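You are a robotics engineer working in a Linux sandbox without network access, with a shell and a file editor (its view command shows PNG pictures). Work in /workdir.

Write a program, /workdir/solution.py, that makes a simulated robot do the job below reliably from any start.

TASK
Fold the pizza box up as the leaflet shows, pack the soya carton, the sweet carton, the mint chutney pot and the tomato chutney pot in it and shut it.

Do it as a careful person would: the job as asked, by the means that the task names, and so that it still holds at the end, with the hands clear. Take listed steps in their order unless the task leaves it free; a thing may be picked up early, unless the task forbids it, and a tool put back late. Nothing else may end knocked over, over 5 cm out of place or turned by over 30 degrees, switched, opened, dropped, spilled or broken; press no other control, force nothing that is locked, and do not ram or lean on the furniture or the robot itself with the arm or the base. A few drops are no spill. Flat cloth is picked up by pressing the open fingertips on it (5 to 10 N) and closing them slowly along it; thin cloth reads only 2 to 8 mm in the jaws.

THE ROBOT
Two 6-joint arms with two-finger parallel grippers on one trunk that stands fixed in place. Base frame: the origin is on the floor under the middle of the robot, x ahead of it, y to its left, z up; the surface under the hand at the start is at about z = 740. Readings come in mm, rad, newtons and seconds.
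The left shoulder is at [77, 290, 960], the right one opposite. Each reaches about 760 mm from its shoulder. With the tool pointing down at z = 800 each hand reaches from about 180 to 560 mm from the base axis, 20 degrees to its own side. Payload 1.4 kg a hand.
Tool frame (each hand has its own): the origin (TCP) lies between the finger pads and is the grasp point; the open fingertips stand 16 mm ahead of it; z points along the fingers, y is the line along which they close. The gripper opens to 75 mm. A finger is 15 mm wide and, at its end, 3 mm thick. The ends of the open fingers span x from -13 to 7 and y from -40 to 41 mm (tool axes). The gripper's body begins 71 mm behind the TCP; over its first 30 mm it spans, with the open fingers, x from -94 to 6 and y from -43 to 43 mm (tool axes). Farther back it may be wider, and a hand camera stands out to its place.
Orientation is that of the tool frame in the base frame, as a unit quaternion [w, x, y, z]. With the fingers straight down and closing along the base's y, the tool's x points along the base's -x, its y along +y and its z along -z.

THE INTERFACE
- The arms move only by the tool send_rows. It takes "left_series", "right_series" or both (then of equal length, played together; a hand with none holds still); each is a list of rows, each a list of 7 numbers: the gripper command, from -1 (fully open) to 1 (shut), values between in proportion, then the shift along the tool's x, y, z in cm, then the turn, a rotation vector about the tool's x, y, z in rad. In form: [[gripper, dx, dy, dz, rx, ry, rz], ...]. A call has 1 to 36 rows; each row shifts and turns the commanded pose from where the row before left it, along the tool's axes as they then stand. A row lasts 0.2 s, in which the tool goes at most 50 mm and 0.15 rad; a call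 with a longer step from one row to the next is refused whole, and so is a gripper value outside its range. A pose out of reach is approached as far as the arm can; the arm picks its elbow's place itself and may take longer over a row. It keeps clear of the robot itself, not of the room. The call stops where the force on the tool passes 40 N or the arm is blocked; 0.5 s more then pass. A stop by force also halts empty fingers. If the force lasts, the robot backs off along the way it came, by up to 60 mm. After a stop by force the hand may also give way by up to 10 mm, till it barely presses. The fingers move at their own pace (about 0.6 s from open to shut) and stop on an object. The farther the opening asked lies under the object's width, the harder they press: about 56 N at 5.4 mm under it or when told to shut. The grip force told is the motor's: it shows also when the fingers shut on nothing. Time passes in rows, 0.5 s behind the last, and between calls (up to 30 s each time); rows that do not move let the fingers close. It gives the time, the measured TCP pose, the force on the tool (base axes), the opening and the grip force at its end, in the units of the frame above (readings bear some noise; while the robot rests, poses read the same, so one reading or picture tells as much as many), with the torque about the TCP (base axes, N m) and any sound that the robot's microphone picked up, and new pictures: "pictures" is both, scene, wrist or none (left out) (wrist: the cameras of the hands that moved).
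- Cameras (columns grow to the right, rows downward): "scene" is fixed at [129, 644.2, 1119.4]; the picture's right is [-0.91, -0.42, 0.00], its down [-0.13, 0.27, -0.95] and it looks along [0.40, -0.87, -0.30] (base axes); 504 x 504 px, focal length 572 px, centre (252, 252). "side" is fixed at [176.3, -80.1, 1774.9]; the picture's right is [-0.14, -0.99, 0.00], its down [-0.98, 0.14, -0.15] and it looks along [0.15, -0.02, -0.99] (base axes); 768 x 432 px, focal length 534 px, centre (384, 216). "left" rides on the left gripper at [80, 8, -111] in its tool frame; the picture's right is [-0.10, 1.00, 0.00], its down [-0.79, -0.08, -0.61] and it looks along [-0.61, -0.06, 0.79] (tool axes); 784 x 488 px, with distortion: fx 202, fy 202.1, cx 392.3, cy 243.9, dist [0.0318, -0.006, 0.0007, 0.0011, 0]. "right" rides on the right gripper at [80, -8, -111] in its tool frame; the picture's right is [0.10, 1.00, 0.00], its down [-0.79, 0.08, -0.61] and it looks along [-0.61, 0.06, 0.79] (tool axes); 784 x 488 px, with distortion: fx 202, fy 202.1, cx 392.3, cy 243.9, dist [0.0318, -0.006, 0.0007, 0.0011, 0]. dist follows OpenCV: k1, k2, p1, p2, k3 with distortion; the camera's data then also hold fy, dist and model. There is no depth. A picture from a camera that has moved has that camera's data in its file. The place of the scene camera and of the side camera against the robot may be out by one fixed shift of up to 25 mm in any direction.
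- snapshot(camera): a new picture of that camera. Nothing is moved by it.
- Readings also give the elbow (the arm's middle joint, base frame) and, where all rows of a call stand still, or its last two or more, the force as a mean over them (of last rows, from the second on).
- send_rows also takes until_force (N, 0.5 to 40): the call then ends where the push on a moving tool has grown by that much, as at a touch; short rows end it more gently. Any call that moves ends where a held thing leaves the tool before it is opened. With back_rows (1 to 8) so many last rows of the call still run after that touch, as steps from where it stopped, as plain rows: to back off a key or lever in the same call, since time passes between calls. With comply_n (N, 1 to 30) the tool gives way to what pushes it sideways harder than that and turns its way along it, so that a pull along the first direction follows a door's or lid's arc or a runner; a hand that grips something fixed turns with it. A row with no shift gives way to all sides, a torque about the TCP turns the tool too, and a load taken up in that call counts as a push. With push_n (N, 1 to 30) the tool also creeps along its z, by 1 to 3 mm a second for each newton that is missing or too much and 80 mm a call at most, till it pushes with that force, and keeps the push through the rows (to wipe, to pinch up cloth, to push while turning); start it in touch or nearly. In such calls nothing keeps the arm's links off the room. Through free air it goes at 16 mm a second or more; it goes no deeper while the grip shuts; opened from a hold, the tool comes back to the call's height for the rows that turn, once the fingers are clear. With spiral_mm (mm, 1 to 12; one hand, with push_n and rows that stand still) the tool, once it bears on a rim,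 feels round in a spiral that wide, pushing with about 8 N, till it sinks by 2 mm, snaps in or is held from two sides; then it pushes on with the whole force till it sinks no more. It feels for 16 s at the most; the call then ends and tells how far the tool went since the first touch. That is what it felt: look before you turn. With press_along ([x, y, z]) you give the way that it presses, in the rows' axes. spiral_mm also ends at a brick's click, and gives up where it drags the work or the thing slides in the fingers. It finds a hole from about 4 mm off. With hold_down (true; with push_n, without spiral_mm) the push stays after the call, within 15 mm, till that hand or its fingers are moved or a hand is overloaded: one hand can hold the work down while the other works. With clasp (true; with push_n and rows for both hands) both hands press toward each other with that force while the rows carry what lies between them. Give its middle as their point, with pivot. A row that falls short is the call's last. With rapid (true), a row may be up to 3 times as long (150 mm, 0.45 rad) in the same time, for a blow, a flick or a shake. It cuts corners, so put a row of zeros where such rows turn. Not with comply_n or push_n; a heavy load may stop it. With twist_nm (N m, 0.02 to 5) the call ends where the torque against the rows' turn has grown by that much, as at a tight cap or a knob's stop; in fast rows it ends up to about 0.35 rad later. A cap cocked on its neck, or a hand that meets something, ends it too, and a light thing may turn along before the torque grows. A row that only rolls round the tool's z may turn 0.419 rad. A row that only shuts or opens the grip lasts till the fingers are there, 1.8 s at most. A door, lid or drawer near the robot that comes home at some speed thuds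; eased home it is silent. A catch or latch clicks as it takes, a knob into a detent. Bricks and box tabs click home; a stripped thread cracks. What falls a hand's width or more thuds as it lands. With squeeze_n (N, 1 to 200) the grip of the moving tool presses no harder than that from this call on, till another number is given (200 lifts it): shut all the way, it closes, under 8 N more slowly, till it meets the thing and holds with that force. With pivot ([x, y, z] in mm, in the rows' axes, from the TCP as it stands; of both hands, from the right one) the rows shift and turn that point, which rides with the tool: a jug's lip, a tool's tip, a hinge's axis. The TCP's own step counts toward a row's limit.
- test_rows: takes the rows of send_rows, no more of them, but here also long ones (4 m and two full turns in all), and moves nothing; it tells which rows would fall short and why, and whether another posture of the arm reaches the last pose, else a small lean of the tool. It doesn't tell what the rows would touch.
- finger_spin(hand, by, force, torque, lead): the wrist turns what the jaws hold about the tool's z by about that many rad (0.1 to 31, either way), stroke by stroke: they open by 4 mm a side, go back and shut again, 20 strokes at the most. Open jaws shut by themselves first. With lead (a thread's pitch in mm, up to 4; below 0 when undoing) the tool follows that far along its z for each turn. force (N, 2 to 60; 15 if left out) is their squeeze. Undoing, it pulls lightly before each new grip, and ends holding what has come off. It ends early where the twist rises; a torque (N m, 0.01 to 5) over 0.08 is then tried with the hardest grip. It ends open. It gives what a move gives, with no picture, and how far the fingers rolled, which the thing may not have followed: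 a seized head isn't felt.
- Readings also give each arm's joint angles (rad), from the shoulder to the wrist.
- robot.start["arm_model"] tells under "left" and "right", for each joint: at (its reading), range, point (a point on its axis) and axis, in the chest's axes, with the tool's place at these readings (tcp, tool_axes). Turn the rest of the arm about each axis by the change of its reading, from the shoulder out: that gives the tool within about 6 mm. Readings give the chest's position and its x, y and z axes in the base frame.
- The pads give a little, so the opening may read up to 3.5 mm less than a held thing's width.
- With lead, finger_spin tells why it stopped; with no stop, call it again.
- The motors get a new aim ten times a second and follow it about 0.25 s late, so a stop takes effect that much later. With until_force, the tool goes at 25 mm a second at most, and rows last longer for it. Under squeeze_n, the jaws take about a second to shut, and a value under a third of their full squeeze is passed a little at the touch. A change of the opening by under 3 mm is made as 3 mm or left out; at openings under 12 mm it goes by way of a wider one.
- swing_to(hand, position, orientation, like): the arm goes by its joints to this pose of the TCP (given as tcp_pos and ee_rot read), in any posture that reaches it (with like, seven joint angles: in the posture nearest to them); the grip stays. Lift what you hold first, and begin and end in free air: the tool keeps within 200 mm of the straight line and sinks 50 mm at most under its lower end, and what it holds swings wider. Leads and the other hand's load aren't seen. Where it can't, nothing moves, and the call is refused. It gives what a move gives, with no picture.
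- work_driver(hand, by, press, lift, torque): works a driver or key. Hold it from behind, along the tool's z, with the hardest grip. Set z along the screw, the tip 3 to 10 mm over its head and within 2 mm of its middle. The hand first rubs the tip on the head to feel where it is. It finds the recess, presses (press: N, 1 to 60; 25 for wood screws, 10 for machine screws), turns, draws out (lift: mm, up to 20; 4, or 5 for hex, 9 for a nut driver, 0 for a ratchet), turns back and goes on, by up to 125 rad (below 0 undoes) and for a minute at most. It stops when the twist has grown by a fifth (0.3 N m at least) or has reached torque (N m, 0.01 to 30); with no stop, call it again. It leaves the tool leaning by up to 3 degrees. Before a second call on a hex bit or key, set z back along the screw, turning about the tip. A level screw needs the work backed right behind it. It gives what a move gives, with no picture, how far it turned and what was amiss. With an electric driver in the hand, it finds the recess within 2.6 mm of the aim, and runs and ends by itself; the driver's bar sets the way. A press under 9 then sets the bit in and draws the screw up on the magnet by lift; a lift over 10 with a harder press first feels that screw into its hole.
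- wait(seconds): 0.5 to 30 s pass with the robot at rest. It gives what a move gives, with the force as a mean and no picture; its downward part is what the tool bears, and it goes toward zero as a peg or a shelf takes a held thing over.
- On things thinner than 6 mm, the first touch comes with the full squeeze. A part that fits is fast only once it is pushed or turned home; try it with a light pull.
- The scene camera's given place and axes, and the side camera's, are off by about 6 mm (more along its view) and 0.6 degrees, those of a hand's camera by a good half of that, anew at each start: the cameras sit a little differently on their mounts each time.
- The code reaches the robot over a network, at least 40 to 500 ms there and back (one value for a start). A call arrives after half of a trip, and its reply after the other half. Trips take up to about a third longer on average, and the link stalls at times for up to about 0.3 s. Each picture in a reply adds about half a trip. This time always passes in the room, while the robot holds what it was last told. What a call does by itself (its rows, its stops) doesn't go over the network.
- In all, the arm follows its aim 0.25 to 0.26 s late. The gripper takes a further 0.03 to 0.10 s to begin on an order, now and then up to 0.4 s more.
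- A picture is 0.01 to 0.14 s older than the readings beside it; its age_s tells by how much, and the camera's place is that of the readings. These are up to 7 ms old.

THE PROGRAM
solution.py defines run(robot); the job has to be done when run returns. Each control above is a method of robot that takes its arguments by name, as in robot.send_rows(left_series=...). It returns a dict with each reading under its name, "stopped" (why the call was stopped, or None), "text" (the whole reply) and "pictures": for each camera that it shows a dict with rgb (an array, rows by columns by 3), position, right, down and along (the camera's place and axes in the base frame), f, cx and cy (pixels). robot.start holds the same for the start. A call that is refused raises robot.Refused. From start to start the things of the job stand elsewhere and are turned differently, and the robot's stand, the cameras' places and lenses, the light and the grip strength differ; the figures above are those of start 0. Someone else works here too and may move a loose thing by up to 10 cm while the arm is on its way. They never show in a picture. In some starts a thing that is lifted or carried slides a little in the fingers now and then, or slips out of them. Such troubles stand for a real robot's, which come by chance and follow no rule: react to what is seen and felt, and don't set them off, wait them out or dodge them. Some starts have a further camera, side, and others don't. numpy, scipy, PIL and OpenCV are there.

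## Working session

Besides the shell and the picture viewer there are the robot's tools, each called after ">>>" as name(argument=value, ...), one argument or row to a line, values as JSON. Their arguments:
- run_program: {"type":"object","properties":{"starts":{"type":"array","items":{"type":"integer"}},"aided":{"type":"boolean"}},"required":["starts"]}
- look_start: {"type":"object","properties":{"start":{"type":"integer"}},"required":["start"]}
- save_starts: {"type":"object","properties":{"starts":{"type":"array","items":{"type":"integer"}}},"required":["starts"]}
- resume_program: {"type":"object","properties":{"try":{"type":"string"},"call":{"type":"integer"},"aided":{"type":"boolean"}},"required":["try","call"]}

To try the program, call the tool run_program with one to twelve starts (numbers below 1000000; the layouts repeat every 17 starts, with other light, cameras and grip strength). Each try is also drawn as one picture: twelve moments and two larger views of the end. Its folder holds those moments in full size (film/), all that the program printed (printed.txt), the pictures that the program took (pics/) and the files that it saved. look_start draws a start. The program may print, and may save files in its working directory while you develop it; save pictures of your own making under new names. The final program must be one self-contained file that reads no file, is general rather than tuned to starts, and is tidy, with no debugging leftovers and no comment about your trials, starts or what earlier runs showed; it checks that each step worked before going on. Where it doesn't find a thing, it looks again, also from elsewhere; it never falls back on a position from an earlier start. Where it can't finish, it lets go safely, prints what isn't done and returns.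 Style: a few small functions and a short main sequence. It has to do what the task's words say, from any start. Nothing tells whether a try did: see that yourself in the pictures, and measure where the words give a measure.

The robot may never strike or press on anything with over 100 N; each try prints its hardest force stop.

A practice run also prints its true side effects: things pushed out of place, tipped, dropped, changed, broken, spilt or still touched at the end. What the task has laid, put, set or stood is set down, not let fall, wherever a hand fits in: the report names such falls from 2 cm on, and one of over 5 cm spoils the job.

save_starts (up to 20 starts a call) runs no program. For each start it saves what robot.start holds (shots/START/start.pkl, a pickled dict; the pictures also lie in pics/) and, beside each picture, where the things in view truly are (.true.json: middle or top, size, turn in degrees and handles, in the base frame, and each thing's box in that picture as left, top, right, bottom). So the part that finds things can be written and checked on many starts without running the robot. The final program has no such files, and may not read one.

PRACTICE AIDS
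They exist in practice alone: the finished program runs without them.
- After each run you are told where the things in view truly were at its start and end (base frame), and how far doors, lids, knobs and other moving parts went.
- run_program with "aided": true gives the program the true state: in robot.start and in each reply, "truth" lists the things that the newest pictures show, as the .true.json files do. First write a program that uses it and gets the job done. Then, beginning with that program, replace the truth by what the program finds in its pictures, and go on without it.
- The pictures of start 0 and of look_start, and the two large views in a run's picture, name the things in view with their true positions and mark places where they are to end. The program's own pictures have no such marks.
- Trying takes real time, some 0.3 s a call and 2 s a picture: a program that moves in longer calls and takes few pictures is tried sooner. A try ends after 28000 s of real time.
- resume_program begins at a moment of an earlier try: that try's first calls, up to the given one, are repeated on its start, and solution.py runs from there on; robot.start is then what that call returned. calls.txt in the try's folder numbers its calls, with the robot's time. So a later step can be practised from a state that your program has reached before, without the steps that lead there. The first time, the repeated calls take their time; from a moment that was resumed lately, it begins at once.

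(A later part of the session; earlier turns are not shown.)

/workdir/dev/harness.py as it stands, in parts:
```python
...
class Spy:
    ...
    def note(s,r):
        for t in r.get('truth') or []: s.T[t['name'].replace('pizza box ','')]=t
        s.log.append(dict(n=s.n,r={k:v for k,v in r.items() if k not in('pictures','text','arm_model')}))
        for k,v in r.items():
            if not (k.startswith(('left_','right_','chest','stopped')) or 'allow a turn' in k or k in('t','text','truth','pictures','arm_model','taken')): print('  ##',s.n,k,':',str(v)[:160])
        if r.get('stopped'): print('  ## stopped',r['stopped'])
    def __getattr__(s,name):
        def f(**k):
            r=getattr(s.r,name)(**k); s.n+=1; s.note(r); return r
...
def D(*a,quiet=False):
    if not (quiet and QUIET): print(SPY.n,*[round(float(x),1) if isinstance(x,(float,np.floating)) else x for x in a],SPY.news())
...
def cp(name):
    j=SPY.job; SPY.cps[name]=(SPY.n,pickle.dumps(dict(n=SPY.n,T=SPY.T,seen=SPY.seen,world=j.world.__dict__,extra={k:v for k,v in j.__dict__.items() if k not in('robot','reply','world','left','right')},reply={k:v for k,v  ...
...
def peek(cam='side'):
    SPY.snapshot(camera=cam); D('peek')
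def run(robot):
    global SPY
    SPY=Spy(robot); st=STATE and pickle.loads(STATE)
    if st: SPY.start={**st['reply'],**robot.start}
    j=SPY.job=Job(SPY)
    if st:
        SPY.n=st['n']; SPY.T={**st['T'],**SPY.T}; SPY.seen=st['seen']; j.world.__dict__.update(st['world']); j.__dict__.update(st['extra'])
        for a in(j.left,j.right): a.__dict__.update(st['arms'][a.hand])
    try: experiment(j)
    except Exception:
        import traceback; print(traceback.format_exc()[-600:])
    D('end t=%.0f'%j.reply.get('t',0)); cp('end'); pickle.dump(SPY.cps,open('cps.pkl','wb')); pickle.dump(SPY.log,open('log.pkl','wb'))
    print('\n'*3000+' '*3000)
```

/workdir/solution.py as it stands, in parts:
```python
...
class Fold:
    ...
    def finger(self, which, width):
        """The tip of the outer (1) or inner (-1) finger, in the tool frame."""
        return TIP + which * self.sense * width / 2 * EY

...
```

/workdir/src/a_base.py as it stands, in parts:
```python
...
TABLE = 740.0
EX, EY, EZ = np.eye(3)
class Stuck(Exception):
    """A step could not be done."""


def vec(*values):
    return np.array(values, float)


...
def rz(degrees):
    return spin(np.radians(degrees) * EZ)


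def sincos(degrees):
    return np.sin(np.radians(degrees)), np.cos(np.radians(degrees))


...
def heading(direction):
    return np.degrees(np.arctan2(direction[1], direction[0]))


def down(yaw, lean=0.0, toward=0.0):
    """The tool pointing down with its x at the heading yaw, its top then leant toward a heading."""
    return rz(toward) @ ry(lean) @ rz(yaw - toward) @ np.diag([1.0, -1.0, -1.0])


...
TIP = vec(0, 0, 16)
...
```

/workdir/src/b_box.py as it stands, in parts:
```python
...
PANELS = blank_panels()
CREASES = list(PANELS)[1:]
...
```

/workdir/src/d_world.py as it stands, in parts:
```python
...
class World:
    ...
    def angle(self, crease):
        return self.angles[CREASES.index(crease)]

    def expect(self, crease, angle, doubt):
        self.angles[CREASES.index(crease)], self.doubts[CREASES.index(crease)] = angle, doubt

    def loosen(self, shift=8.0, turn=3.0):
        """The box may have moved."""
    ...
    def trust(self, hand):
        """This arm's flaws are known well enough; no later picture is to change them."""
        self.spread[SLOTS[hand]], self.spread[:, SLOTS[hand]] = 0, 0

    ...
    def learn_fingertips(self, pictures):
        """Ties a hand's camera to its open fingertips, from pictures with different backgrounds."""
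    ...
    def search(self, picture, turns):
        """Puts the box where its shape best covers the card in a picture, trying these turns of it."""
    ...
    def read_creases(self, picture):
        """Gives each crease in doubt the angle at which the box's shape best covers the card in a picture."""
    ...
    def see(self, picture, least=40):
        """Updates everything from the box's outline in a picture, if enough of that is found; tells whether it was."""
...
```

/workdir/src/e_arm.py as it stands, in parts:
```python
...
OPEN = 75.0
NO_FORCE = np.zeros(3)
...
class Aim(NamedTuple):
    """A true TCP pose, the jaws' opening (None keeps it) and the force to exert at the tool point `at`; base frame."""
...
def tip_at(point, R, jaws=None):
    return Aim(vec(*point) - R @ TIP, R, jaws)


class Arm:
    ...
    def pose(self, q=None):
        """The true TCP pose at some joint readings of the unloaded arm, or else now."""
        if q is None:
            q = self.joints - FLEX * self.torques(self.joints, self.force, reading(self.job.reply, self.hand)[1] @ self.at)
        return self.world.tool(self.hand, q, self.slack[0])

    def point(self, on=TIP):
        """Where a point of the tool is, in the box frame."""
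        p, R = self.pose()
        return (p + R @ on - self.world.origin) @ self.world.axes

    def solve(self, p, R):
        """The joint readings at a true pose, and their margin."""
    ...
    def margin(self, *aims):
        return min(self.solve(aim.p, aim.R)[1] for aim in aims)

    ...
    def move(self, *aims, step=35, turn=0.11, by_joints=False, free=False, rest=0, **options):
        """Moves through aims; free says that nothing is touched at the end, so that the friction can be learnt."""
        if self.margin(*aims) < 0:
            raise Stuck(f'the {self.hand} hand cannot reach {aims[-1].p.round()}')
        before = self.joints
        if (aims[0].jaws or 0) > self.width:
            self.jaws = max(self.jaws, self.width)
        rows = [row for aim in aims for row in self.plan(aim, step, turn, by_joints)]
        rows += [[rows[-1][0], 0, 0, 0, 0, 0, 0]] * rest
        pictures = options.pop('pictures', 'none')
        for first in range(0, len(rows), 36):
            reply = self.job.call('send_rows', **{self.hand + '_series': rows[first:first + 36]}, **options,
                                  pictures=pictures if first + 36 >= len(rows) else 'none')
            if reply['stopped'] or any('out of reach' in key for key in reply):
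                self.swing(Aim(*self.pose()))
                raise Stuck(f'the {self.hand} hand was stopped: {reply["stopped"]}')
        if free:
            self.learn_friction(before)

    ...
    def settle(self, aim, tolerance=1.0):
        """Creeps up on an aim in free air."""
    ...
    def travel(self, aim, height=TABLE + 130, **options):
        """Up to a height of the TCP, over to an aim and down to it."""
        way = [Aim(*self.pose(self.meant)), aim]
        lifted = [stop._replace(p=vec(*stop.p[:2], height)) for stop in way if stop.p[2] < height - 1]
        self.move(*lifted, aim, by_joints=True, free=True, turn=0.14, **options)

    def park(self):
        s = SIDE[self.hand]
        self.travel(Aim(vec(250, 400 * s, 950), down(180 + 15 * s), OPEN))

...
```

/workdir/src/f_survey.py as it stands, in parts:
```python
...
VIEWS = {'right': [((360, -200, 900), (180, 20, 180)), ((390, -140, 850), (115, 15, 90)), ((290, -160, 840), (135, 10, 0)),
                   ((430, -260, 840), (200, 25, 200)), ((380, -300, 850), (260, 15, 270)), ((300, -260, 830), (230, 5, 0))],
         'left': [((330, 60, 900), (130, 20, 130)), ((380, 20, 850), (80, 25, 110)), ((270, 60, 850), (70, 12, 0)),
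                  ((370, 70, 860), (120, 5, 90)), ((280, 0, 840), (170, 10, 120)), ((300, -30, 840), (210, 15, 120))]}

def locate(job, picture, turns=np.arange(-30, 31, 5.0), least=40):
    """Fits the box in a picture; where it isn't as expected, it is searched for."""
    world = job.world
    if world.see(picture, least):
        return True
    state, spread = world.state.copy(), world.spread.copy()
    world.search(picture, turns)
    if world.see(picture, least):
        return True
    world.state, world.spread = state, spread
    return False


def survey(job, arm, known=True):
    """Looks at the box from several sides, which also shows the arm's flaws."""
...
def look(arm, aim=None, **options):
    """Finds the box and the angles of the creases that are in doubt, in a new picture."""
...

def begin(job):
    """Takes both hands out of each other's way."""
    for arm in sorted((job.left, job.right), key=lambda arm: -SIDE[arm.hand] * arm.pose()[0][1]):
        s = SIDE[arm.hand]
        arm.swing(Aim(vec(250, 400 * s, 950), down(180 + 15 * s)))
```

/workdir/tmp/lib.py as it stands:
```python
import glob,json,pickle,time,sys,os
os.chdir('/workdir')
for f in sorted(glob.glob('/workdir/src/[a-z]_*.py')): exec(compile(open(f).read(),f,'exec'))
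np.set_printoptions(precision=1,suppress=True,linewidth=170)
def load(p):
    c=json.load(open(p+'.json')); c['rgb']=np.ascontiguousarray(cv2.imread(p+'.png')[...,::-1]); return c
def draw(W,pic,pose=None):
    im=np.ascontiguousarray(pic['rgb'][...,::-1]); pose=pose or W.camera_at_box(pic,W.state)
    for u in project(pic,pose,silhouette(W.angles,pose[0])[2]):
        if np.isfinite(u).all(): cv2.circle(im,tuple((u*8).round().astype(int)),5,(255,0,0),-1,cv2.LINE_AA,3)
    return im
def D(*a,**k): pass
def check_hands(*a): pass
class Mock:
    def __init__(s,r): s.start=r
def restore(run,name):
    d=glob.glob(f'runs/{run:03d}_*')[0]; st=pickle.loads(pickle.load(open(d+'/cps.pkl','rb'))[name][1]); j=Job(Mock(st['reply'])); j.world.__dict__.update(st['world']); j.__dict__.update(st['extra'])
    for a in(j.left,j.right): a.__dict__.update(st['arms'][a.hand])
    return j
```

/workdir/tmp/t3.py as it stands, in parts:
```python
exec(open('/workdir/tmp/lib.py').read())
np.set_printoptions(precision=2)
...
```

```bash
cd /workdir; python3 - <<'E'
s=open('src/a_base.py').read()
s=s.replace('''    """A step could not be done."""
''','''    """A step could not be done."""


class Stopped(Stuck):
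    """The robot ended a move early."""
''')
open('src/a_base.py','w').write(s)
s=open('src/e_arm.py').read()
s=s.replace("raise Stuck(f'the {self.hand} hand was stopped","raise Stopped(f'the {self.hand} hand was stopped")
s=s.replace('''    def park(self):''','''    def withdraw(self, jaws=OPEN, height=TABLE + 90):
        """Lets go and rises straight up."""
        p, R = self.pose()
        self.move(Aim(p, R, jaws), rest=2, squeeze_n=200)
        self.move(Aim(vec(p[0], p[1], max(p[2], height)), R), step=15, free=True)

    def park(self):''')
open('src/e_arm.py','w').write(s)
E
cat > src/g_fold.py <<'E'
# ---------------------------------------------------------------- creasing with one hand

PRESS = 24.0
HAND_LENGTH = 256.0         # from the wrist to the fingertips
WRIST_TORQUE = 4100.0       # N mm that the wrist bears without being taken for blocked
CLEAR = 62.0                # a fingertip this high passes over the walls


class Straddle:
    """A hand whose inner finger stands on the card and holds it down, while its outer finger moves a panel.

    `out` is the heading from the inner to the outer finger. A positive lean raises the outer finger,
    a positive roll swings it toward the fingers' narrow edge.
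    """

    def __init__(self, arm, foot, out, sense=None):
        self.arm, self.job, self.foot, self.out = arm, arm.job, vec(foot[0], foot[1], 2.5), out
        self.sense = sense or min((1, -1), key=lambda s: abs(arm.solve(*self.job.aim(self.foot, down(out + 90 * s))[:2])[0][5]))

    def aim(self, lean, width, jaws=None, roll=0, lift=None, drag=2.0):
        """The aim at this lean and width of the jaws: pressing as hard as the wrist bears, or else lifted."""
        out, (s, c) = self.out + self.sense * roll, sincos(lean)
        press = min(PRESS, (WRIST_TORQUE - drag * HAND_LENGTH * c) / (HAND_LENGTH * abs(s) + width * c / 2 + 1))
        force = -press * EZ - drag * rz(out) @ EX if lift is None else NO_FORCE
        return self.job.aim(self.foot + (lift or 0) * EZ, down(out + 90 * self.sense, -lean, out), jaws, force,
                            TIP - self.sense * width / 2 * EY)

    def say(self, tag):  #dev
        D(tag, *[(self.arm.point(TIP + k * self.sense * self.arm.width / 2 * EY) - self.foot) @ rz(self.out) for k in (-1, 1)], 'w', self.arm.width, round(self.arm.grip), 'F', round(np.linalg.norm(self.job.reply[self.arm.hand + '_force'])))  #dev

    def lean(self):
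        return np.degrees(np.arcsin(self.sense * self.arm.pose()[1][2, 1]))

    def plant(self, lean=1):
        high, low = (self.aim(lean, OPEN, OPEN, lift=lift) for lift in (CLEAR, 7))
        self.arm.travel(high, height=0)
        self.arm.settle(high, 2)
        self.arm.move(low, step=15, free=True)
        self.arm.settle(low, 1.5)
        self.arm.move(self.aim(lean, OPEN, lift=-2), self.aim(lean, OPEN), step=4)

    def stand(self, lean, jaws=None, drag=2.0, width=None, **options):
        """Leans about the planted finger and works the jaws."""
        self.arm.move(self.aim(lean, width or self.arm.width, jaws, drag=drag), turn=0.05, **options)

    def close(self, lean, least, squeeze=10):
        """Closes on the panel, keeping the planted finger in its place, till the jaws stand."""
        for _ in range(10):
            width = self.arm.width
            self.stand(lean, least, 3, squeeze_n=squeeze)
            if self.arm.width > width - 1 or self.arm.width < least + 1:
                break
        self.say('close')  #dev

    def catch_flat_edge(self):
        """Takes the edge of a flat panel with the very tip of the outer finger, and raises it a little."""
        for lean in (-2.5, -3.2, -3.9, -4.6):
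            self.stand(lean)
            if self.lean() < -1.9:
                break
        self.close(lean, OPEN - 19)
        self.stand(lean, self.arm.width - 6, 4, squeeze_n=16)
        self.stand(16, None, 5)
        self.say('first')  #dev

    def stroke(self, least):
        """Takes a raised edge on the outer finger's pad, leans over with it and closes to that width."""
        self.close(-1, least)
        self.stand(30, least, 3, max(least, self.arm.width - 8))
        self.say('lean')  #dev
        self.close(30, least)

    def leave(self):
        self.stand(min(self.lean(), 10), OPEN, width=OPEN, squeeze_n=200)
        self.arm.move(self.aim(3, OPEN, lift=8), self.aim(0, OPEN, lift=CLEAR), step=15, free=True)


def bend(arm, crease, goal, along=0.0):
    """Works a level crease, at a place along it, till its panel rests at about the goal's angle."""
    job, world, panel = arm.job, arm.world, PANELS[crease]
    hinge, length = panel.at * panel.out + along * np.abs(np.cross(panel.out, EZ)), (panel.outline @ panel.out[:2]).max() - panel.at
    for _ in range(9):
        look(arm, Straddle(arm, hinge - 65 * panel.out, heading(panel.out)).aim(0, OPEN, OPEN, lift=90), height=TABLE + 110)
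        rest = world.angle(crease)
        if rest > goal:
            return
        inset = min(58, OPEN - 5 - length * sincos(rest)[1])
        hand = Straddle(arm, hinge - inset * panel.out, heading(panel.out))
        try:
            hand.plant()
            if rest < 5:
                hand.catch_flat_edge()
            else:
                hand.stroke(0.87 * inset - 0.4 * max(0, inset - 15))
            hand.leave()
        except Stopped:
            arm.withdraw()
        world.expect(crease, rest + 20, 20)
    raise Stuck(f'the {crease} panel does not stay up')


def turn_ear(arm, side, end, reach=20):
    """Sweeps an ear round its upright crease, far enough for it to stay turned in."""
    hand = Straddle(arm, (22.5 * side, 98 * end), 90 - 90 * side, -side * end)
    sweep = []
    for inward, beyond in ((5, 24), (20, 16), (27, 0), (27, -12), (26, -reach)):
        corner = vec(64 - inward, 10 - beyond)
        width = np.sqrt(corner @ corner - 7 ** 2)
        sweep.append(hand.aim(6, width, width, heading(corner) - heading((width, 7)), drag=0))
    hand.plant(5)
    hand.say('ear')  #dev
    for a in sweep + sweep[-2:0:-1]:
        arm.move(a, turn=0.06, step=4, squeeze_n=200)
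        hand.say('ear')  #dev
    arm.move(*(sweep[1]._replace(p=sweep[1].p + lift * EZ, force=NO_FORCE) for lift in (5, CLEAR)), step=15, free=True)


E
cat > dev/x2.py <<'E'
def experiment(j):
    bend(j.right,'side-',82,10); cp('sides')
    for s,e in ((1,-1),(-1,-1),(1,1),(-1,1)):
        look(j.right,j.aim((0,60*e,100),down(-90*e)),height=0); turn_ear(j.right,s,e); j.world.expect(('front' if e<0 else 'back')+' ear'+'+-'[s<0],80,9)
    look(j.right,j.aim((0,0,130),down(0)),height=0); cp('ears'); peek()
E
./mk x2 40 up+
```

```text
040_start13 96
```

>>> resume_program(
  try="040_start13",
  call=96,
  aided=true,
)

```text
start 13: the program ran to its end; ended at 504 s after 164 calls; force stops 2, the hardest at 40 N; side effects: snack box left side is still touched; picture: runs/041_start13/film.png
truly, at the start (base frame, mm): pizza box middle [392.0, -180.0, 741.0], turned -172.0 degrees; soya carton middle [381.0, 186.0, 764.0], turned -101.0 degrees; pizza box inside top [393.0, -182.0, 743.0], turned -172.0 degrees; sweet carton middle [459.0, 171.0, 760.0], turned -101.0 degrees; mint chutney pot middle [231.0, 216.0, 763.0], turned -101.0 degrees; tomato chutney pot middle [305.0, 201.0, 763.0], turned -101.0 degrees; snack board middle [344.0, 194.0, 744.0], turned -101.0 degrees; pizza box right front ear middle [266.0, -79.0, 741.0], turned to -0.0 degrees (shut 90.0, open 0.0); pizza box right side middle [282.0, -195.0, 741.0], turned to 0.0 degrees (shut 90.0, open 0.0); pizza box inner wall middle [369.0, -9.0, 741.0], turned to 0.0 degrees (shut 90.0, open 0.0); pizza box front wall middle [376.0, -64.0, 741.0], turned to -0.0 degrees (shut 90.0, open 0.0); pizza box wall top middle [373.0, -36.0, 741.0], turned to -0.0 degrees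 (shut 90.0, open 0.0); pizza box right back ear middle [298.0, -310.0, 741.0], turned to 0.0 degrees (shut 90.0, open 0.0); pizza box left front ear middle [487.0, -48.0, 741.0], turned to -0.0 degrees (shut 90.0, open 0.0); pizza box back wall middle [408.0, -296.0, 741.0], turned to -0.0 degrees (shut 90.0, open 0.0); pizza box left side middle [503.0, -165.0, 741.0], turned to 0.0 degrees (shut 90.0, open 0.0)
truly, at the end (base frame, mm): pizza box middle [404.0, -185.0, 742.0], turned -169.0 degrees; soya carton middle [381.0, 186.0, 764.0], turned -101.0 degrees; pizza box inside top [405.0, -187.0, 743.0], turned -169.0 degrees; sweet carton middle [459.0, 171.0, 760.0], turned -101.0 degrees; mint chutney pot middle [231.0, 216.0, 763.0], turned -101.0 degrees; tomato chutney pot middle [305.0, 201.0, 763.0], turned -101.0 degrees; pizza box left side middle [490.0, -168.0, 767.0], turned to 88.8 degrees (shut 90.0, open 0.0); pizza box left back ear middle [514.0, -282.0, 766.0], turned to -3.7 degrees (shut 90.0, open 0.0); pizza box back wall middle [427.0, -300.0, 741.0], turned to 0.2 degrees (shut 90.0, open 0.0); pizza box left front ear middle [451.0, -62.0, 767.0], turned to 36.2 degrees (shut 90.0, open 0.0); pizza box front wall middle [381.0, -71.0, 742.0], turned to -0.8 degrees (shut 90.0, open 0.0); pizza box right side middle [318.0, -202.0, 767.0], turned to 86.1 degrees (shut 90.0, open 0.0); pizza box wall top middle [376.0, -43.0, 742.0], turned to 1.3 degrees (shut 90.0, open 0.0); pizza box right back ear middle [342.0, -316.0, 766.0], turned to 2.0 degrees (shut 90.0, open 0.0); pizza box right front ear middle [308.0, -88.0, 768.0], turned to 25.4 degrees (shut 90.0, open 0.0); pizza box inner wall middle [370.0, -15.0, 742.0], turned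 to 1.3 degrees (shut 90.0, open 0.0)
truly, parts that move: pizza box right front ear turns from 90 (shut) to 0 (open) degrees: -0 at the start, -25.9 to 58.8 on the way, 25.4 at the end; pizza box right side turns from 90 (shut) to 0 (open) degrees: 0 at the start, 0 to 147.4 on the way, 86.1 at the end; pizza box inner wall turns from 90 (shut) to 0 (open) degrees: 0 at the start, 0 to 1.3 on the way, 1.3 at the end; pizza box front wall turns from 90 (shut) to 0 (open) degrees: -0 at the start, -8.5 to 0.2 on the way, -0.8 at the end; pizza box wall top turns from 90 (shut) to 0 (open) degrees: -0 at the start, -0 to 5.2 on the way, 1.3 at the end; pizza box right back ear turns from 90 (shut) to 0 (open) degrees: 0 at the start, -26.2 to 11.8 on the way, 2 at the end; pizza box left front ear turns from 90 (shut) to 0 (open) degrees: -0 at the start, -18.9 to 68.3 on the way, 36.2 at the end; pizza box back wall turns from 90 (shut) to 0 (open) degrees: -0 at the start, -0.1 to 1.9 on the way, 0.2 at the end
```

```bash
cd /workdir; ./pr
```

```text
runs/041_start13
97 look 112 [ 390.9 -180.7  186.7] {'side+': 86} 
105 close [8.1 2.  0.9] [73.7  1.6 -0.4] w 65.6 8 F 23  side-=1 box(401,-178,0,188,0)
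107 first [8.7 4.1 2. ] [69.2  3.6 21.2] w 63.5 13 F 22  side-=26
110 look 109 [ 392.6 -180.7  186.3] {'side+': 86, 'side-': 7}  side-=7
119 close [3.4 0.5 0.9] [71.2  0.5  0.5] w 67.8 13 F 23  side-=9
120 lean [7.  3.8 2.5] [55.2  3.  31.3] w 56.2 8 F 18  side-=48 box(397,-178,0,188,0)
121 close [7.2 4.  2.2] [55.1  3.4 31.6] w 56.2 7 F 19 
124 look 111 [ 387.5 -180.7  186.6] {'side+': 86, 'side-': 24}  side-=22 box(395,-179,1,188,0)
134 close [3.2 1.5 0.5] [72.1  1.4  0.7] w 68.9 11 F 25 
  ## 135 stops so far : 1, the hardest at 40 N
  ## stopped stopped in row 11 (right hand): the force on the tool passed its limit at 40 N (the readings are from after the stop); the commanded pose is now the measured one
  ## 136 stops so far : 1, the hardest at 40 N
  ## 137 stops so far : 1, the hardest at 40 N
  ## 138 stops so far : 1, the hardest at 40 N
  ## 139 stops so far : 1, the hardest at 40 N
139 look 119 [ 375.5 -183.6  187.4] {'side+': 86, 'side-': 32}  side-=29 box(384,-182,1,189,0)
  ## 140 stops so far : 1, the hardest at 40 N
  ## 141 stops so far : 1, the hardest at 40 N
  ## 142 stops so far : 1, the hardest at 40 N
  ## 143 stops so far : 1, the hardest at 40 N
  ## 144 stops so far : 1, the hardest at 40 N
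  ## 145 stops so far : 1, the hardest at 40 N
  ## 146 stops so far : 1, the hardest at 40 N
  ## 147 stops so far : 1, the hardest at 40 N
  ## 148 stops so far : 1, the hardest at 40 N
  ## 149 stops so far : 1, the hardest at 40 N
  ## 150 stops so far : 1, the hardest at 40 N
  ## 151 stops so far : 1, the hardest at 40 N
  ## 152 stops so far : 1, the hardest at 40 N
152 close [1.2 2.2 0.3] [73.   2.6 -1. ] w 71.8 11 F 24  side-=26
  ## 153 stops so far : 1, the hardest at 40 N
153 lean [2.2 5.  1.4] [47.9  4.6 27.1] w 52.4 0 F 22  side-=82
  ## 154 stops so far : 1, the hardest at 40 N
  ## 155 stops so far : 1, the hardest at 40 N
  ## 156 stops so far : 1, the hardest at 40 N
156 close [5.  6.2 1.7] [22.   5.9 11.7] w 19.7 3 F 22  side-=124
  ## 157 stops so far : 1, the hardest at 40 N
  ## 158 stops so far : 1, the hardest at 40 N
  ## 159 stops so far : 1, the hardest at 40 N
159 look 126 [ 373.5 -181.6  187.2] {'side+': 85, 'side-': 64}  side-=65 box(382,-182,1,189,0)
  ## 160 stops so far : 1, the hardest at 40 N
  ## 161 stops so far : 1, the hardest at 40 N
  ## 162 stops so far : 1, the hardest at 40 N
  ## 163 stops so far : 1, the hardest at 40 N
  ## 164 stops so far : 1, the hardest at 40 N
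  ## 165 stops so far : 1, the hardest at 40 N
  ## 166 stops so far : 1, the hardest at 40 N
  ## 167 stops so far : 1, the hardest at 40 N
  ## 168 stops so far : 1, the hardest at 40 N
  ## 169 stops so far : 1, the hardest at 40 N
  ## 170 stops so far : 1, the hardest at 40 N
170 close [4.2 1.9 0.6] [50.9  1.8  0.4] w 46.7 9 F 23  side-=91
  ## 171 stops so far : 1, the hardest at 40 N
171 lean [6.2 5.6 1.7] [32.3  5.4 16.9] w 30.2 7 F 21  fe-=-6 side-=138 be-=-6
  ## 172 stops so far : 1, the hardest at 40 N
172 close [6.4 6.1 1.9] [31.8  5.8 17.2] w 29.7 4 F 19  fe-=-8 be-=-8
  ## 173 stops so far : 1, the hardest at 40 N
  ## 174 stops so far : 1, the hardest at 40 N
  ## 175 stops so far : 1, the hardest at 40 N
175 look 127 [ 372.9 -183.6  187.4] {'side+': 85, 'side-': 75}  fe-=-0 side-=76 be-=-0
  ## 176 stops so far : 1, the hardest at 40 N
  ## 177 stops so far : 1, the hardest at 40 N
  ## 178 stops so far : 1, the hardest at 40 N
  ## 179 stops so far : 1, the hardest at 40 N
  ## 180 stops so far : 1, the hardest at 40 N
  ## 181 stops so far : 1, the hardest at 40 N
  ## 182 stops so far : 1, the hardest at 40 N
182 close [0.7 1.2 0.6] [60.4  1.3 -0.4] w 59.7 11 F 22  side-=92
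  ## 183 stops so far : 1, the hardest at 40 N
183 lean [1.7 4.1 1.5] [36.2  3.9 20.5] w 39.4 6 F 20  fe-=-8 side-=139 be-=-8
  ## 184 stops so far : 1, the hardest at 40 N
  ## 185 stops so far : 1, the hardest at 40 N
185 close [4.  5.4 1.7] [33.8  5.1 19.3] w 34.6 6 F 20  fe-=-19 side-=143 be-=-19
  ## 186 stops so far : 1, the hardest at 40 N
  ## 187 stops so far : 1, the hardest at 40 N
  ## 188 stops so far : 1, the hardest at 40 N
188 look 113 [ 372.5 -183.7  187.5] {'side+': 85, 'side-': 81}  fe-=-4 side-=82 be-=-4
  ## 189 stops so far : 1, the hardest at 40 N
  ## 190 stops so far : 1, the hardest at 40 N
  ## 191 stops so far : 1, the hardest at 40 N
  ## 192 stops so far : 1, the hardest at 40 N
  ## 193 stops so far : 1, the hardest at 40 N
  ## 194 stops so far : 1, the hardest at 40 N
  ## 195 stops so far : 1, the hardest at 40 N
195 close [5.2 2.3 0.7] [60.8  2.1  0.6] w 55.6 13 F 24  side-=94
  ## 196 stops so far : 1, the hardest at 40 N
196 lean [6.4 5.4 2. ] [36.7  5.1 19.1] w 34.8 6 F 18  fe-=-14 side-=142 be-=-14
  ## 197 stops so far : 1, the hardest at 40 N
197 close [6.5 6.5 1.6] [36.   6.2 19.1] w 34.3 5 F 20  fe-=-17 be-=-17
  ## 198 stops so far : 1, the hardest at 40 N
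  ## 199 stops so far : 1, the hardest at 40 N
  ## 200 stops so far : 1, the hardest at 40 N
200 look 111 [ 372.5 -184.5  187.6] {'side+': 85, 'side-': 83}  fe-=-4 side-=83 be-=-4 box(380,-183,1,189,0)
  ## 201 stops so far : 1, the hardest at 40 N
201 look 98 [ 373.  -186.1  187.6] {'side+': 85, 'side-': 83} 
  ## 202 stops so far : 1, the hardest at 40 N
  ## 203 stops so far : 1, the hardest at 40 N
  ## 204 stops so far : 1, the hardest at 40 N
  ## 205 stops so far : 1, the hardest at 40 N
  ## 206 stops so far : 1, the hardest at 40 N
  ## 207 stops so far : 1, the hardest at 40 N
  ## 208 stops so far : 1, the hardest at 40 N
208 ear [-5.3 -4.3  1.8] [69.3 -4.2  7.3] w 74.8 0 F 24  fe+=-5 box(382,-182,1,188,0)
  ## 209 stops so far : 1, the hardest at 40 N
209 ear [-5.2 -4.9  1.7] [ 51.4 -23.8   7.3] w 59.9 0 F 25  fe+=17 side+=95
  ## 210 stops so far : 1, the hardest at 40 N
210 ear [ 1.8 -7.   1.6] [ 44.7 -21.    6.6] w 45.4 6 F 26  fe+=28 side+=94 box(385,-183,0,188,0)
  ## 211 stops so far : 1, the hardest at 40 N
211 ear [ 6.2 -8.1  1.3] [44.2 -8.1  5.9] w 38.3 2 F 23  fe+=59 side+=92
  ## 212 stops so far : 1, the hardest at 40 N
212 ear [ 5.6 -6.2  1.3] [46.2  4.9  5.6] w 42.4 4 F 23  fe+=56 box(396,-185,0,194,0)
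  ## 213 stops so far : 1, the hardest at 40 N
213 ear [ 6.5 -5.1  1.3] [50.3 14.7  6.6] w 48.3 0 F 24  fe+=55 box(403,-186,0,197,0)
  ## 214 stops so far : 1, the hardest at 40 N
214 ear [ 5.8 -7.4  1.5] [45.2  8.1  6.7] w 42.7 1 F 26 
  ## 215 stops so far : 1, the hardest at 40 N
215 ear [ 5.5 -7.7  1.9] [44.2 -3.9  7.2] w 39.2 0 F 25  fe+=38
  ## 216 stops so far : 1, the hardest at 40 N
216 ear [ 5.1 -8.1  2. ] [ 47.3 -20.1   8.3] w 44.3 0 F 26  fe+=29 side+=86
  ## 217 stops so far : 1, the hardest at 40 N
  ## 218 stops so far : 1, the hardest at 40 N
218 look 90 [ 397.5 -186.6  195.4] {'side+': 85, 'front ear+': 75, 'side-': 83}  box(405,-185,1,197,0)
  ## 219 stops so far : 1, the hardest at 40 N
  ## 220 stops so far : 1, the hardest at 40 N
  ## 221 stops so far : 1, the hardest at 40 N
  ## 222 stops so far : 1, the hardest at 40 N
  ## 223 stops so far : 1, the hardest at 40 N
223 ear [1.8 0.8 0.9] [76.   0.5  7.7] w 74.5 0 F 25 
  ## 224 stops so far : 1, the hardest at 40 N
224 ear [-0.3  1.2  1.2] [55.7 21.2  7.7] w 59.9 0 F 23  fe-=18 side-=94
  ## 225 stops so far : 1, the hardest at 40 N
225 ear [6.  3.9 1.7] [47.1 17.8  7.1] w 43.7 1 F 22  fe-=33 box(403,-187,0,197,0)
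  ## 226 stops so far : 1, the hardest at 40 N
226 ear [7.7 4.7 1.5] [45.5  5.6  6. ] w 38.1 5 F 26  fe-=65 side-=92
  ## 227 stops so far : 1, the hardest at 40 N
227 ear [7.1 8.1 1.3] [47.4 -0.9  6.1] w 41.6 3 F 25  fe-=62 box(393,-188,0,192,0)
  ## 228 stops so far : 1, the hardest at 40 N
228 ear [6.8 9.3 1.8] [51.3 -8.5  7.6] w 48.3 0 F 26  fe-=67 side-=90 box(387,-189,1,188,0)
  ## 229 stops so far : 1, the hardest at 40 N
229 ear [6.2 7.6 1.7] [45.7 -6.9  6.7] w 42.4 0 F 23  fe-=68 side-=92
  ## 230 stops so far : 1, the hardest at 40 N
230 ear [4.6 9.8 1.6] [43.3  6.1  6.3] w 39.2 0 F 24  fe-=52 side-=91
  ## 231 stops so far : 1, the hardest at 40 N
231 ear [2.9 9.9 1.5] [45.4 22.2  7.1] w 44.6 0 F 24  fe-=37 side-=84
  ## 232 stops so far : 1, the hardest at 40 N
  ## 233 stops so far : 1, the hardest at 40 N
  ## 234 stops so far : 1, the hardest at 40 N
234 look 79 [ 370.2 -146.5  187.9] {'side+': 85, 'front ear+': 75, 'side-': 83, 'front ear-': 80}  box(384,-192,1,189,0)
  ## 235 stops so far : 1, the hardest at 40 N
  ## 236 stops so far : 1, the hardest at 40 N
  ## 237 stops so far : 1, the hardest at 40 N
  ## 238 stops so far : 1, the hardest at 40 N
  ## 239 stops so far : 1, the hardest at 40 N
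  ## 240 stops so far : 1, the hardest at 40 N
240 ear [-0.8  1.4 -0.1] [73.4  1.3  6.5] w 74.5 0 F 24 
  ## 241 stops so far : 1, the hardest at 40 N
241 ear [1.2 0.2 1.2] [60.9 15.4  9. ] w 62.1 9 F 26  side+=107 front=-8 be+=-1 back=2 box(384,-192,3,189,2)
  ## 242 stops so far : 1, the hardest at 40 N
242 ear [13.1  3.8  1.1] [55.9 15.2  8.1] w 44.8 7 F 28  top=5 side-=83 box(390,-191,3,189,2)
  ## 243 stops so far : 1, the hardest at 40 N
243 ear [18.4  2.8 -0.1] [57.5  1.4  6.6] w 39.7 10 F 25  fe+=27 side+=100 front=-3 top=3 be+=-2 back=1
  ## 244 stops so far : 1, the hardest at 40 N
244 ear [19.8  3.4 -0.4] [ 60.3 -10.7   6.7] w 43.5 3 F 25  side+=96 front=-1 top=1 box(390,-191,1,189,0)
  ## 245 stops so far : 1, the hardest at 40 N
245 ear [20.5  2.9 -0.7] [ 61.4 -19.1   6.7] w 47.0 2 F 28 
  ## 246 stops so far : 1, the hardest at 40 N
246 ear [19.9  2.6 -1.2] [ 59.7 -13.3   6.3] w 43.5 5 F 27  side+=98 front=-2
  ## 247 stops so far : 1, the hardest at 40 N
247 ear [18.1  2.2  0.3] [55.9 -1.6  7.3] w 38.6 6 F 26  fe+=26 side+=100 front=-3 top=2
  ## 248 stops so far : 1, the hardest at 40 N
248 ear [18.7  4.1  0.3] [61.9 15.4  8.7] w 45.4 13 F 27  side+=98 front=-2 be+=12
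  ## 249 stops so far : 1, the hardest at 40 N
  ## 250 stops so far : 1, the hardest at 40 N
250 look 68 [ 386.8 -105.5  190.5] {'side+': 85, 'front ear+': 75, 'back ear+': 80, 'side-': 83, 'front ear-': 80}  fe+=25 side+=86 inner=1 front=-1 be+=2 box(408,-184,1,191,0)
  ## 251 stops so far : 1, the hardest at 40 N
  ## 252 stops so far : 1, the hardest at 40 N
  ## 253 stops so far : 1, the hardest at 40 N
  ## 254 stops so far : 1, the hardest at 40 N
  ## 255 stops so far : 1, the hardest at 40 N
  ## 256 stops so far : 1, the hardest at 40 N
  ## 257 stops so far : 1, the hardest at 40 N
  ## 258 stops so far : 1, the hardest at 40 N
258 ear [1.6 0.2 0.7] [75.8  0.3  7.4] w 74.5 0 F 24 
  ## 259 stops so far : 2, the hardest at 40 N
  ## stopped stopped in row 4 (right hand): the force on the tool passed its limit at 40 N (the readings are from after the stop); the commanded pose is now the measured one
  ## 260 stops so far : 2, the hardest at 40 N
front' if e<0 else 'back')+' ear'+'+-'[s<0],80,9)
                                                            ~~~~~~~~^^^^^^^^^^^^^
  File "solution.py", line 846, in turn_ear
    arm.move(a, turn=0.06, step=4, squeeze_n=200)
    ~~~~~~~~^^^^^^^^^^^^^^^^^^^^^^^^^^^^^^^^^^^^^
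  File "solution.py", line 614, in move
    raise Stopped(f'the {self.hand} hand was stopped: {reply["stopped"]}')
<run_path>.Stopped: the right hand was stopped: stopped in row 4 (right hand): the force on the tool passed its limit at 40 N (the readings are from after the stop); the commanded pose is now the measured one
260 end t=503  side-=89 box(404,-185,1,191,0)
```

```bash
cd /workdir; python3 - <<'E'
s=open('dev/harness.py').read()
s=s.replace("'chest','stopped')","'chest','stop')")
s=s.replace("print('  ## stopped',r['stopped'])","print('  ## stopped',s.n,r['stopped'][11:90])")
s=s.replace("import traceback; print(traceback.format_exc()[-600:])","import traceback,sys; e=sys.exc_info(); print('EXC',repr(e[1])[:150],[f'{f.name}:{f.lineno}' for f in traceback.extract_tb(e[2])][1:])")
open('dev/harness.py','w').write(s)
s=open('src/f_survey.py').read()
a=s.index("def locate("); b=s.index("def begin(")
s=s[:a]+'''def survey(arm, turns):
    """Looks at the box from several sides, which also shows the arm's flaws."""
    world = arm.world
    pictures = [arm.picture(tip_at(point, down(*way), OPEN), height=0) for point, way in VIEWS[arm.hand]]
    world.learn_fingertips(pictures)
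    seen = 0
    for picture in pictures:
        if not seen:
            world.search(picture, turns)
        seen += world.see(picture, 80)
        D('view', sum(world.support.values()), world.state[:3], quiet=True)  #dev
    if seen < 3:
        raise Stuck('the blank was not found')
    world.trust(arm.hand)


def overhead(job, x, y, height=250):
    """The aim that has a hand's camera over a point of the box, with the whole box in its view."""
    return job.aim((x, y, height), down(0, 14, 0), OPEN, on=vec(80, 0, -111))


def look(arm, *views):
    """Finds the box, and the angles of the creases that are in doubt; a further view is taken only if need be."""
    world = arm.world
    for view in (*views, overhead(arm.job, 25, 30), overhead(arm.job, 60, 110, 290)):
        if arm.margin(view) < 0:
            continue
        picture, state = arm.picture(view), world.state.copy()
        world.search(picture, np.arange(-20, 21, 4.0))
        if world.see(picture, 70):
            if world.doubts.max() >= UNSURE:
                world.read_creases(picture)
                world.see(picture, 70)
            D('look', sum(world.support.values()), world.state[:3], *[f'{n}:{a:.0f}' for n, a, d in zip(CREASES, world.angles, world.doubts) if n in NEW])  #dev
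            NEW.clear()  #dev
            return picture
        world.state = state
    raise Stuck('the box is out of sight')


'''+s[b:]
open('src/f_survey.py','w').write(s)
s=open('src/d_world.py').read()
s=s.replace("= angle, doubt\n","= angle, doubt\n        NEW.add(crease)  #dev\n")
open('src/d_world.py','w').write(s)
open('dev/harness.py','a').write('NEW=set()\n'); open('tmp/lib.py','a').write('NEW=set()\n')
s=open('src/g_fold.py').read()
s=s.replace("WRIST_TORQUE = 4100.0","WRIST_TORQUE = 3800.0")
s=s.replace("look(arm, Straddle(arm, hinge - 65 * panel.out, heading(panel.out)).aim(0, OPEN, OPEN, lift=90), height=TABLE + 110)","look(arm, overhead(job, 25, 0.6 * hinge[1] + 20))")
a=s.index("def turn_ear(")
s=s[:a]+'''def turn_ear(arm, side, end):
    """Sweeps an ear round its upright crease, far enough for it to stay turned in."""
    hand = Straddle(arm, (17 * side, 88 * end), 90 - 90 * side, -side * end)
    sweep = [hand.aim(6, width, width, roll, drag=drag) for roll, width, drag in
             ((-22, OPEN, 2), (-22, 52, 3), (-10, 42, 2), (10, 43, 0), (22, 49, -2))]
    hand.plant(5)
    hand.say('ear')  #dev
    for a in sweep + sweep[-2:0:-1]:
        arm.move(a, turn=0.06, step=4, squeeze_n=200)
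        hand.say('ear')  #dev
    arm.move(*(hand.aim(6, 52, roll=-22, lift=lift) for lift in (5, CLEAR)), step=15, free=True)


'''
open('src/g_fold.py','w').write(s)
E
cat > dev/x2.py <<'E'
def experiment(j):
    for s,e in ((1,-1),(-1,-1),(1,1),(-1,1)):
        look(j.right); turn_ear(j.right,s,e); j.world.expect(('front' if e<0 else 'back')+' ear'+'+-'[s<0],80,9)
    look(j.right); cp('ears'); peek()
E
./mk x2 41 sides
```

```text
041_start13 200
```

>>> resume_program(
  try="041_start13",
  call=200,
  aided=true,
)

```text
start 13: the program ran to its end; ended at 537 s after 70 calls; force stops 1, the hardest at 40 N; side effects: none; picture: runs/042_start13/film.png
truly, at the start (base frame, mm): pizza box middle [392.0, -180.0, 741.0], turned -172.0 degrees; soya carton middle [381.0, 186.0, 764.0], turned -101.0 degrees; pizza box inside top [393.0, -182.0, 743.0], turned -172.0 degrees; sweet carton middle [459.0, 171.0, 760.0], turned -101.0 degrees; mint chutney pot middle [231.0, 216.0, 763.0], turned -101.0 degrees; tomato chutney pot middle [305.0, 201.0, 763.0], turned -101.0 degrees; snack board middle [344.0, 194.0, 744.0], turned -101.0 degrees; pizza box right front ear middle [266.0, -79.0, 741.0], turned to -0.0 degrees (shut 90.0, open 0.0); pizza box right side middle [282.0, -195.0, 741.0], turned to 0.0 degrees (shut 90.0, open 0.0); pizza box inner wall middle [369.0, -9.0, 741.0], turned to 0.0 degrees (shut 90.0, open 0.0); pizza box front wall middle [376.0, -64.0, 741.0], turned to -0.0 degrees (shut 90.0, open 0.0); pizza box wall top middle [373.0, -36.0, 741.0], turned to -0.0 degrees (shut 90.0, open 0.0); pizza box right back ear middle [298.0, -310.0, 741.0], turned to 0.0 degrees (shut 90.0, open 0.0); pizza box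 left front ear middle [487.0, -48.0, 741.0], turned to -0.0 degrees (shut 90.0, open 0.0); pizza box back wall middle [408.0, -296.0, 741.0], turned to -0.0 degrees (shut 90.0, open 0.0); pizza box left side middle [503.0, -165.0, 741.0], turned to 0.0 degrees (shut 90.0, open 0.0)
truly, at the end (base frame, mm): pizza box middle [405.0, -187.0, 741.0], turned -173.0 degrees; soya carton middle [381.0, 186.0, 764.0], turned -101.0 degrees; pizza box inside top [405.0, -189.0, 743.0], turned -173.0 degrees; sweet carton middle [459.0, 171.0, 760.0], turned -101.0 degrees; mint chutney pot middle [231.0, 216.0, 763.0], turned -101.0 degrees; tomato chutney pot middle [305.0, 201.0, 763.0], turned -101.0 degrees; pizza box left back ear middle [522.0, -290.0, 759.0], turned to -3.4 degrees (shut 90.0, open 0.0); pizza box back wall middle [418.0, -303.0, 741.0], turned to -0.0 degrees (shut 90.0, open 0.0); pizza box left side middle [508.0, -175.0, 760.0], turned to 47.8 degrees (shut 90.0, open 0.0); pizza box right back ear middle [325.0, -313.0, 766.0], turned to -7.0 degrees (shut 90.0, open 0.0); pizza box left lid wing middle [533.0, -405.0, 742.0], turned to 0.2 degrees (shut 90.0, open 0.0); pizza box lid middle [431.0, -414.0, 741.0], turned to -0.0 degrees (shut 90.0, open 0.0); towel middle [648.0, -314.0, 763.0], its own corners [[707.0, -332.0, 741.0], [678.0, -409.0, 741.0], [678.0, -398.0, 750.0], [682.0, -198.0, 741.0]], 23% lying open; pizza box right side middle [315.0, -197.0, 766.0], turned to 80.1 degrees (shut 90.0, open 0.0); pizza box right lid wing middle [331.0, -429.0, 742.0], turned to 0.1 degrees (shut 90.0, open 0.0); pizza box left front ear middle [495.0, -58.0, 759.0], turned to -3.3 degrees (shut 90.0, open 0.0)
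truly, parts that move: pizza box right front ear turns from 90 (shut) to 0 (open) degrees: -0 at the start, -8.9 to 26.5 on the way, 11.5 at the end; pizza box right side turns from 90 (shut) to 0 (open) degrees: 0 at the start, 0 to 99.9 on the way, 80.1 at the end; pizza box inner wall turns from 90 (shut) to 0 (open) degrees: 0 at the start, 0 to 0 on the way, -0 at the end; pizza box front wall turns from 90 (shut) to 0 (open) degrees: -0 at the start, -0 to 0.2 on the way, -0 at the end; pizza box wall top turns from 90 (shut) to 0 (open) degrees: -0 at the start, -0 to 0.3 on the way, 0.1 at the end; pizza box right back ear turns from 90 (shut) to 0 (open) degrees: 0 at the start, -9 to 0 on the way, -7 at the end; pizza box left front ear turns from 90 (shut) to 0 (open) degrees: -0 at the start, -18.9 to 0.1 on the way, -3.3 at the end; pizza box back wall turns from 90 (shut) to 0 (open) degrees: -0 at the start, -0.1 to 0.1 on the way, -0 at the end
```

```bash
cd /workdir; ./pr
```

```text
runs/042_start13
201 look 127 [ 371.7 -185.7  187.7] 
211 ear [-3.3 -4.3  1.4] [71.3 -4.   7. ] w 74.8 0 F 25  fe+=-7 side+=74 be+=-7 box(394,-187,1,186,0)
212 ear [-3.8 -4.2  1.7] [ 66.2 -28.8   8.7] w 74.5 0 F 26  fe+=3 side+=78
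213 ear [-3.7 -3.8  1.2] [ 44.3 -22.    5.5] w 51.6 0 F 26  fe+=18 side+=91
214 ear [-0.4 -5.6  1.5] [ 42.1 -17.1   5.8] w 44.3 12 F 26  fe+=26 side+=94
215 ear [  6.  -11.4   1.2] [49.1 -8.3  6. ] w 43.5 9 F 24 
216 ear [ 8.7 -9.9  1.2] [54.3  8.   7.2] w 49.4 1 F 26  fe+=11 side+=96 box(398,-187,1,188,0)
217 ear [  7.6 -11.8   1.4] [50.8 -1.6  7.5] w 44.8 8 F 27  side+=100
218 ear [  6.8 -11.7   1.4] [ 48.4 -17.3   7.3] w 42.4 0 F 27  fe+=12 side+=93
219 ear [  6.2 -11.2   1.6] [ 54.  -28.3   9.1] w 51.3 0 F 28  side+=86
221 look 137 [ 392.2 -192.2  186.9] front ear+:80  box(401,-189,1,188,0)
229 ear [2.9 3.  1.2] [77.   2.7  8.3] w 74.5 0 F 26  side-=66 box(406,-187,0,187,0)
230 ear [1.9 3.6 1.7] [70.8 30.3 10.9] w 74.5 0 F 23 
231 ear [1.4 4.  1.7] [48.5 22.6  7.6] w 51.0 0 F 24 
232 ear [1.1 3.  1. ] [41.2 10.6  5.4] w 41.0 0 F 26 
233 ear [4.2 2.9 1.6] [47.1 -4.   6.7] w 43.7 0 F 26 
234 ear [3.8 1.5 1.8] [ 49.6 -16.1   7.4] w 49.4 0 F 27 
235 ear [4.2 2.4 2.2] [46.  -5.6  7.5] w 42.9 0 F 24 
236 ear [1.6 3.3 1.7] [43.5 10.1  6.9] w 42.7 0 F 22 
237 ear [1.2 3.5 1.6] [49.1 22.4  7.7] w 51.8 0 F 23 
239 look 84 [ 407.9 -189.1  184. ] front ear-:78 
243 ear [-2.6  1.1 -0.3] [71.4  0.9  5.2] w 74.2 0 F 24  side+=80
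244 ear [-4.   2.1  0.2] [65.1 27.7  7.1] w 74.0 0 F 24 
245 ear [-3.4  2.4  0.2] [44.6 20.9  5.2] w 51.6 0 F 24 
246 ear [-3.1  1.3  0.6] [37.7  8.9  4.1] w 41.6 0 F 22 
247 ear [ 0.4  1.5 -0.2] [41.3 -5.1  3.7] w 41.6 0 F 22 
248 ear [0.3 0.5 0. ] [ 45.3 -17.1   5. ] w 48.6 0 F 22 
249 ear [-1.2  0.8  0.1] [39.8 -7.3  4.8] w 42.1 0 F 24 
250 ear [-0.8  2.1  0.1] [40.4  8.4  4.7] w 41.9 0 F 24 
251 ear [-0.6  2.5  0.1] [46.8 20.5  5.9] w 51.0 0 F 26 
253 look 79 [ 407.6 -188.4  183.9] back ear+:80 
259 ear [ 4.8 -0.7 -0.1] [78.9 -0.3  7.6] w 74.5 0 F 26  fe-=-2 side-=24 be-=-2
260 ear [ 3.9 -0.6  0.4] [ 73.  -26.8  10. ] w 74.5 0 F 20  fe-=-3 side-=39 be-=-3
261 ear [ 4.7 -0.4  0.9] [ 52.3 -19.2   7.4] w 51.6 0 F 23  side-=48
262 ear [ 2.6  0.  -2.1] [45.1 -8.3  2.4] w 43.5 0 F 26 
263 ear [ 4.3  0.3 -0.4] [47.2  7.   4.3] w 43.7 0 F 28 
264 ear [5.5 0.4 0.5] [51.3 18.   6.2] w 49.4 0 F 26 
265 ear [ 4.5 -0.1  0.3] [46.3  8.   5.7] w 42.9 0 F 23 
266 ear [3.5 0.1 0.6] [45.4 -6.7  5.8] w 42.7 0 F 21 
267 ear [3.4 0.1 0.7] [ 51.3 -18.6   7.2] w 51.8 0 F 21 
EXC Stuck('the box is out of sight') ['experiment:929', 'look:724']
270 end t=537 
```

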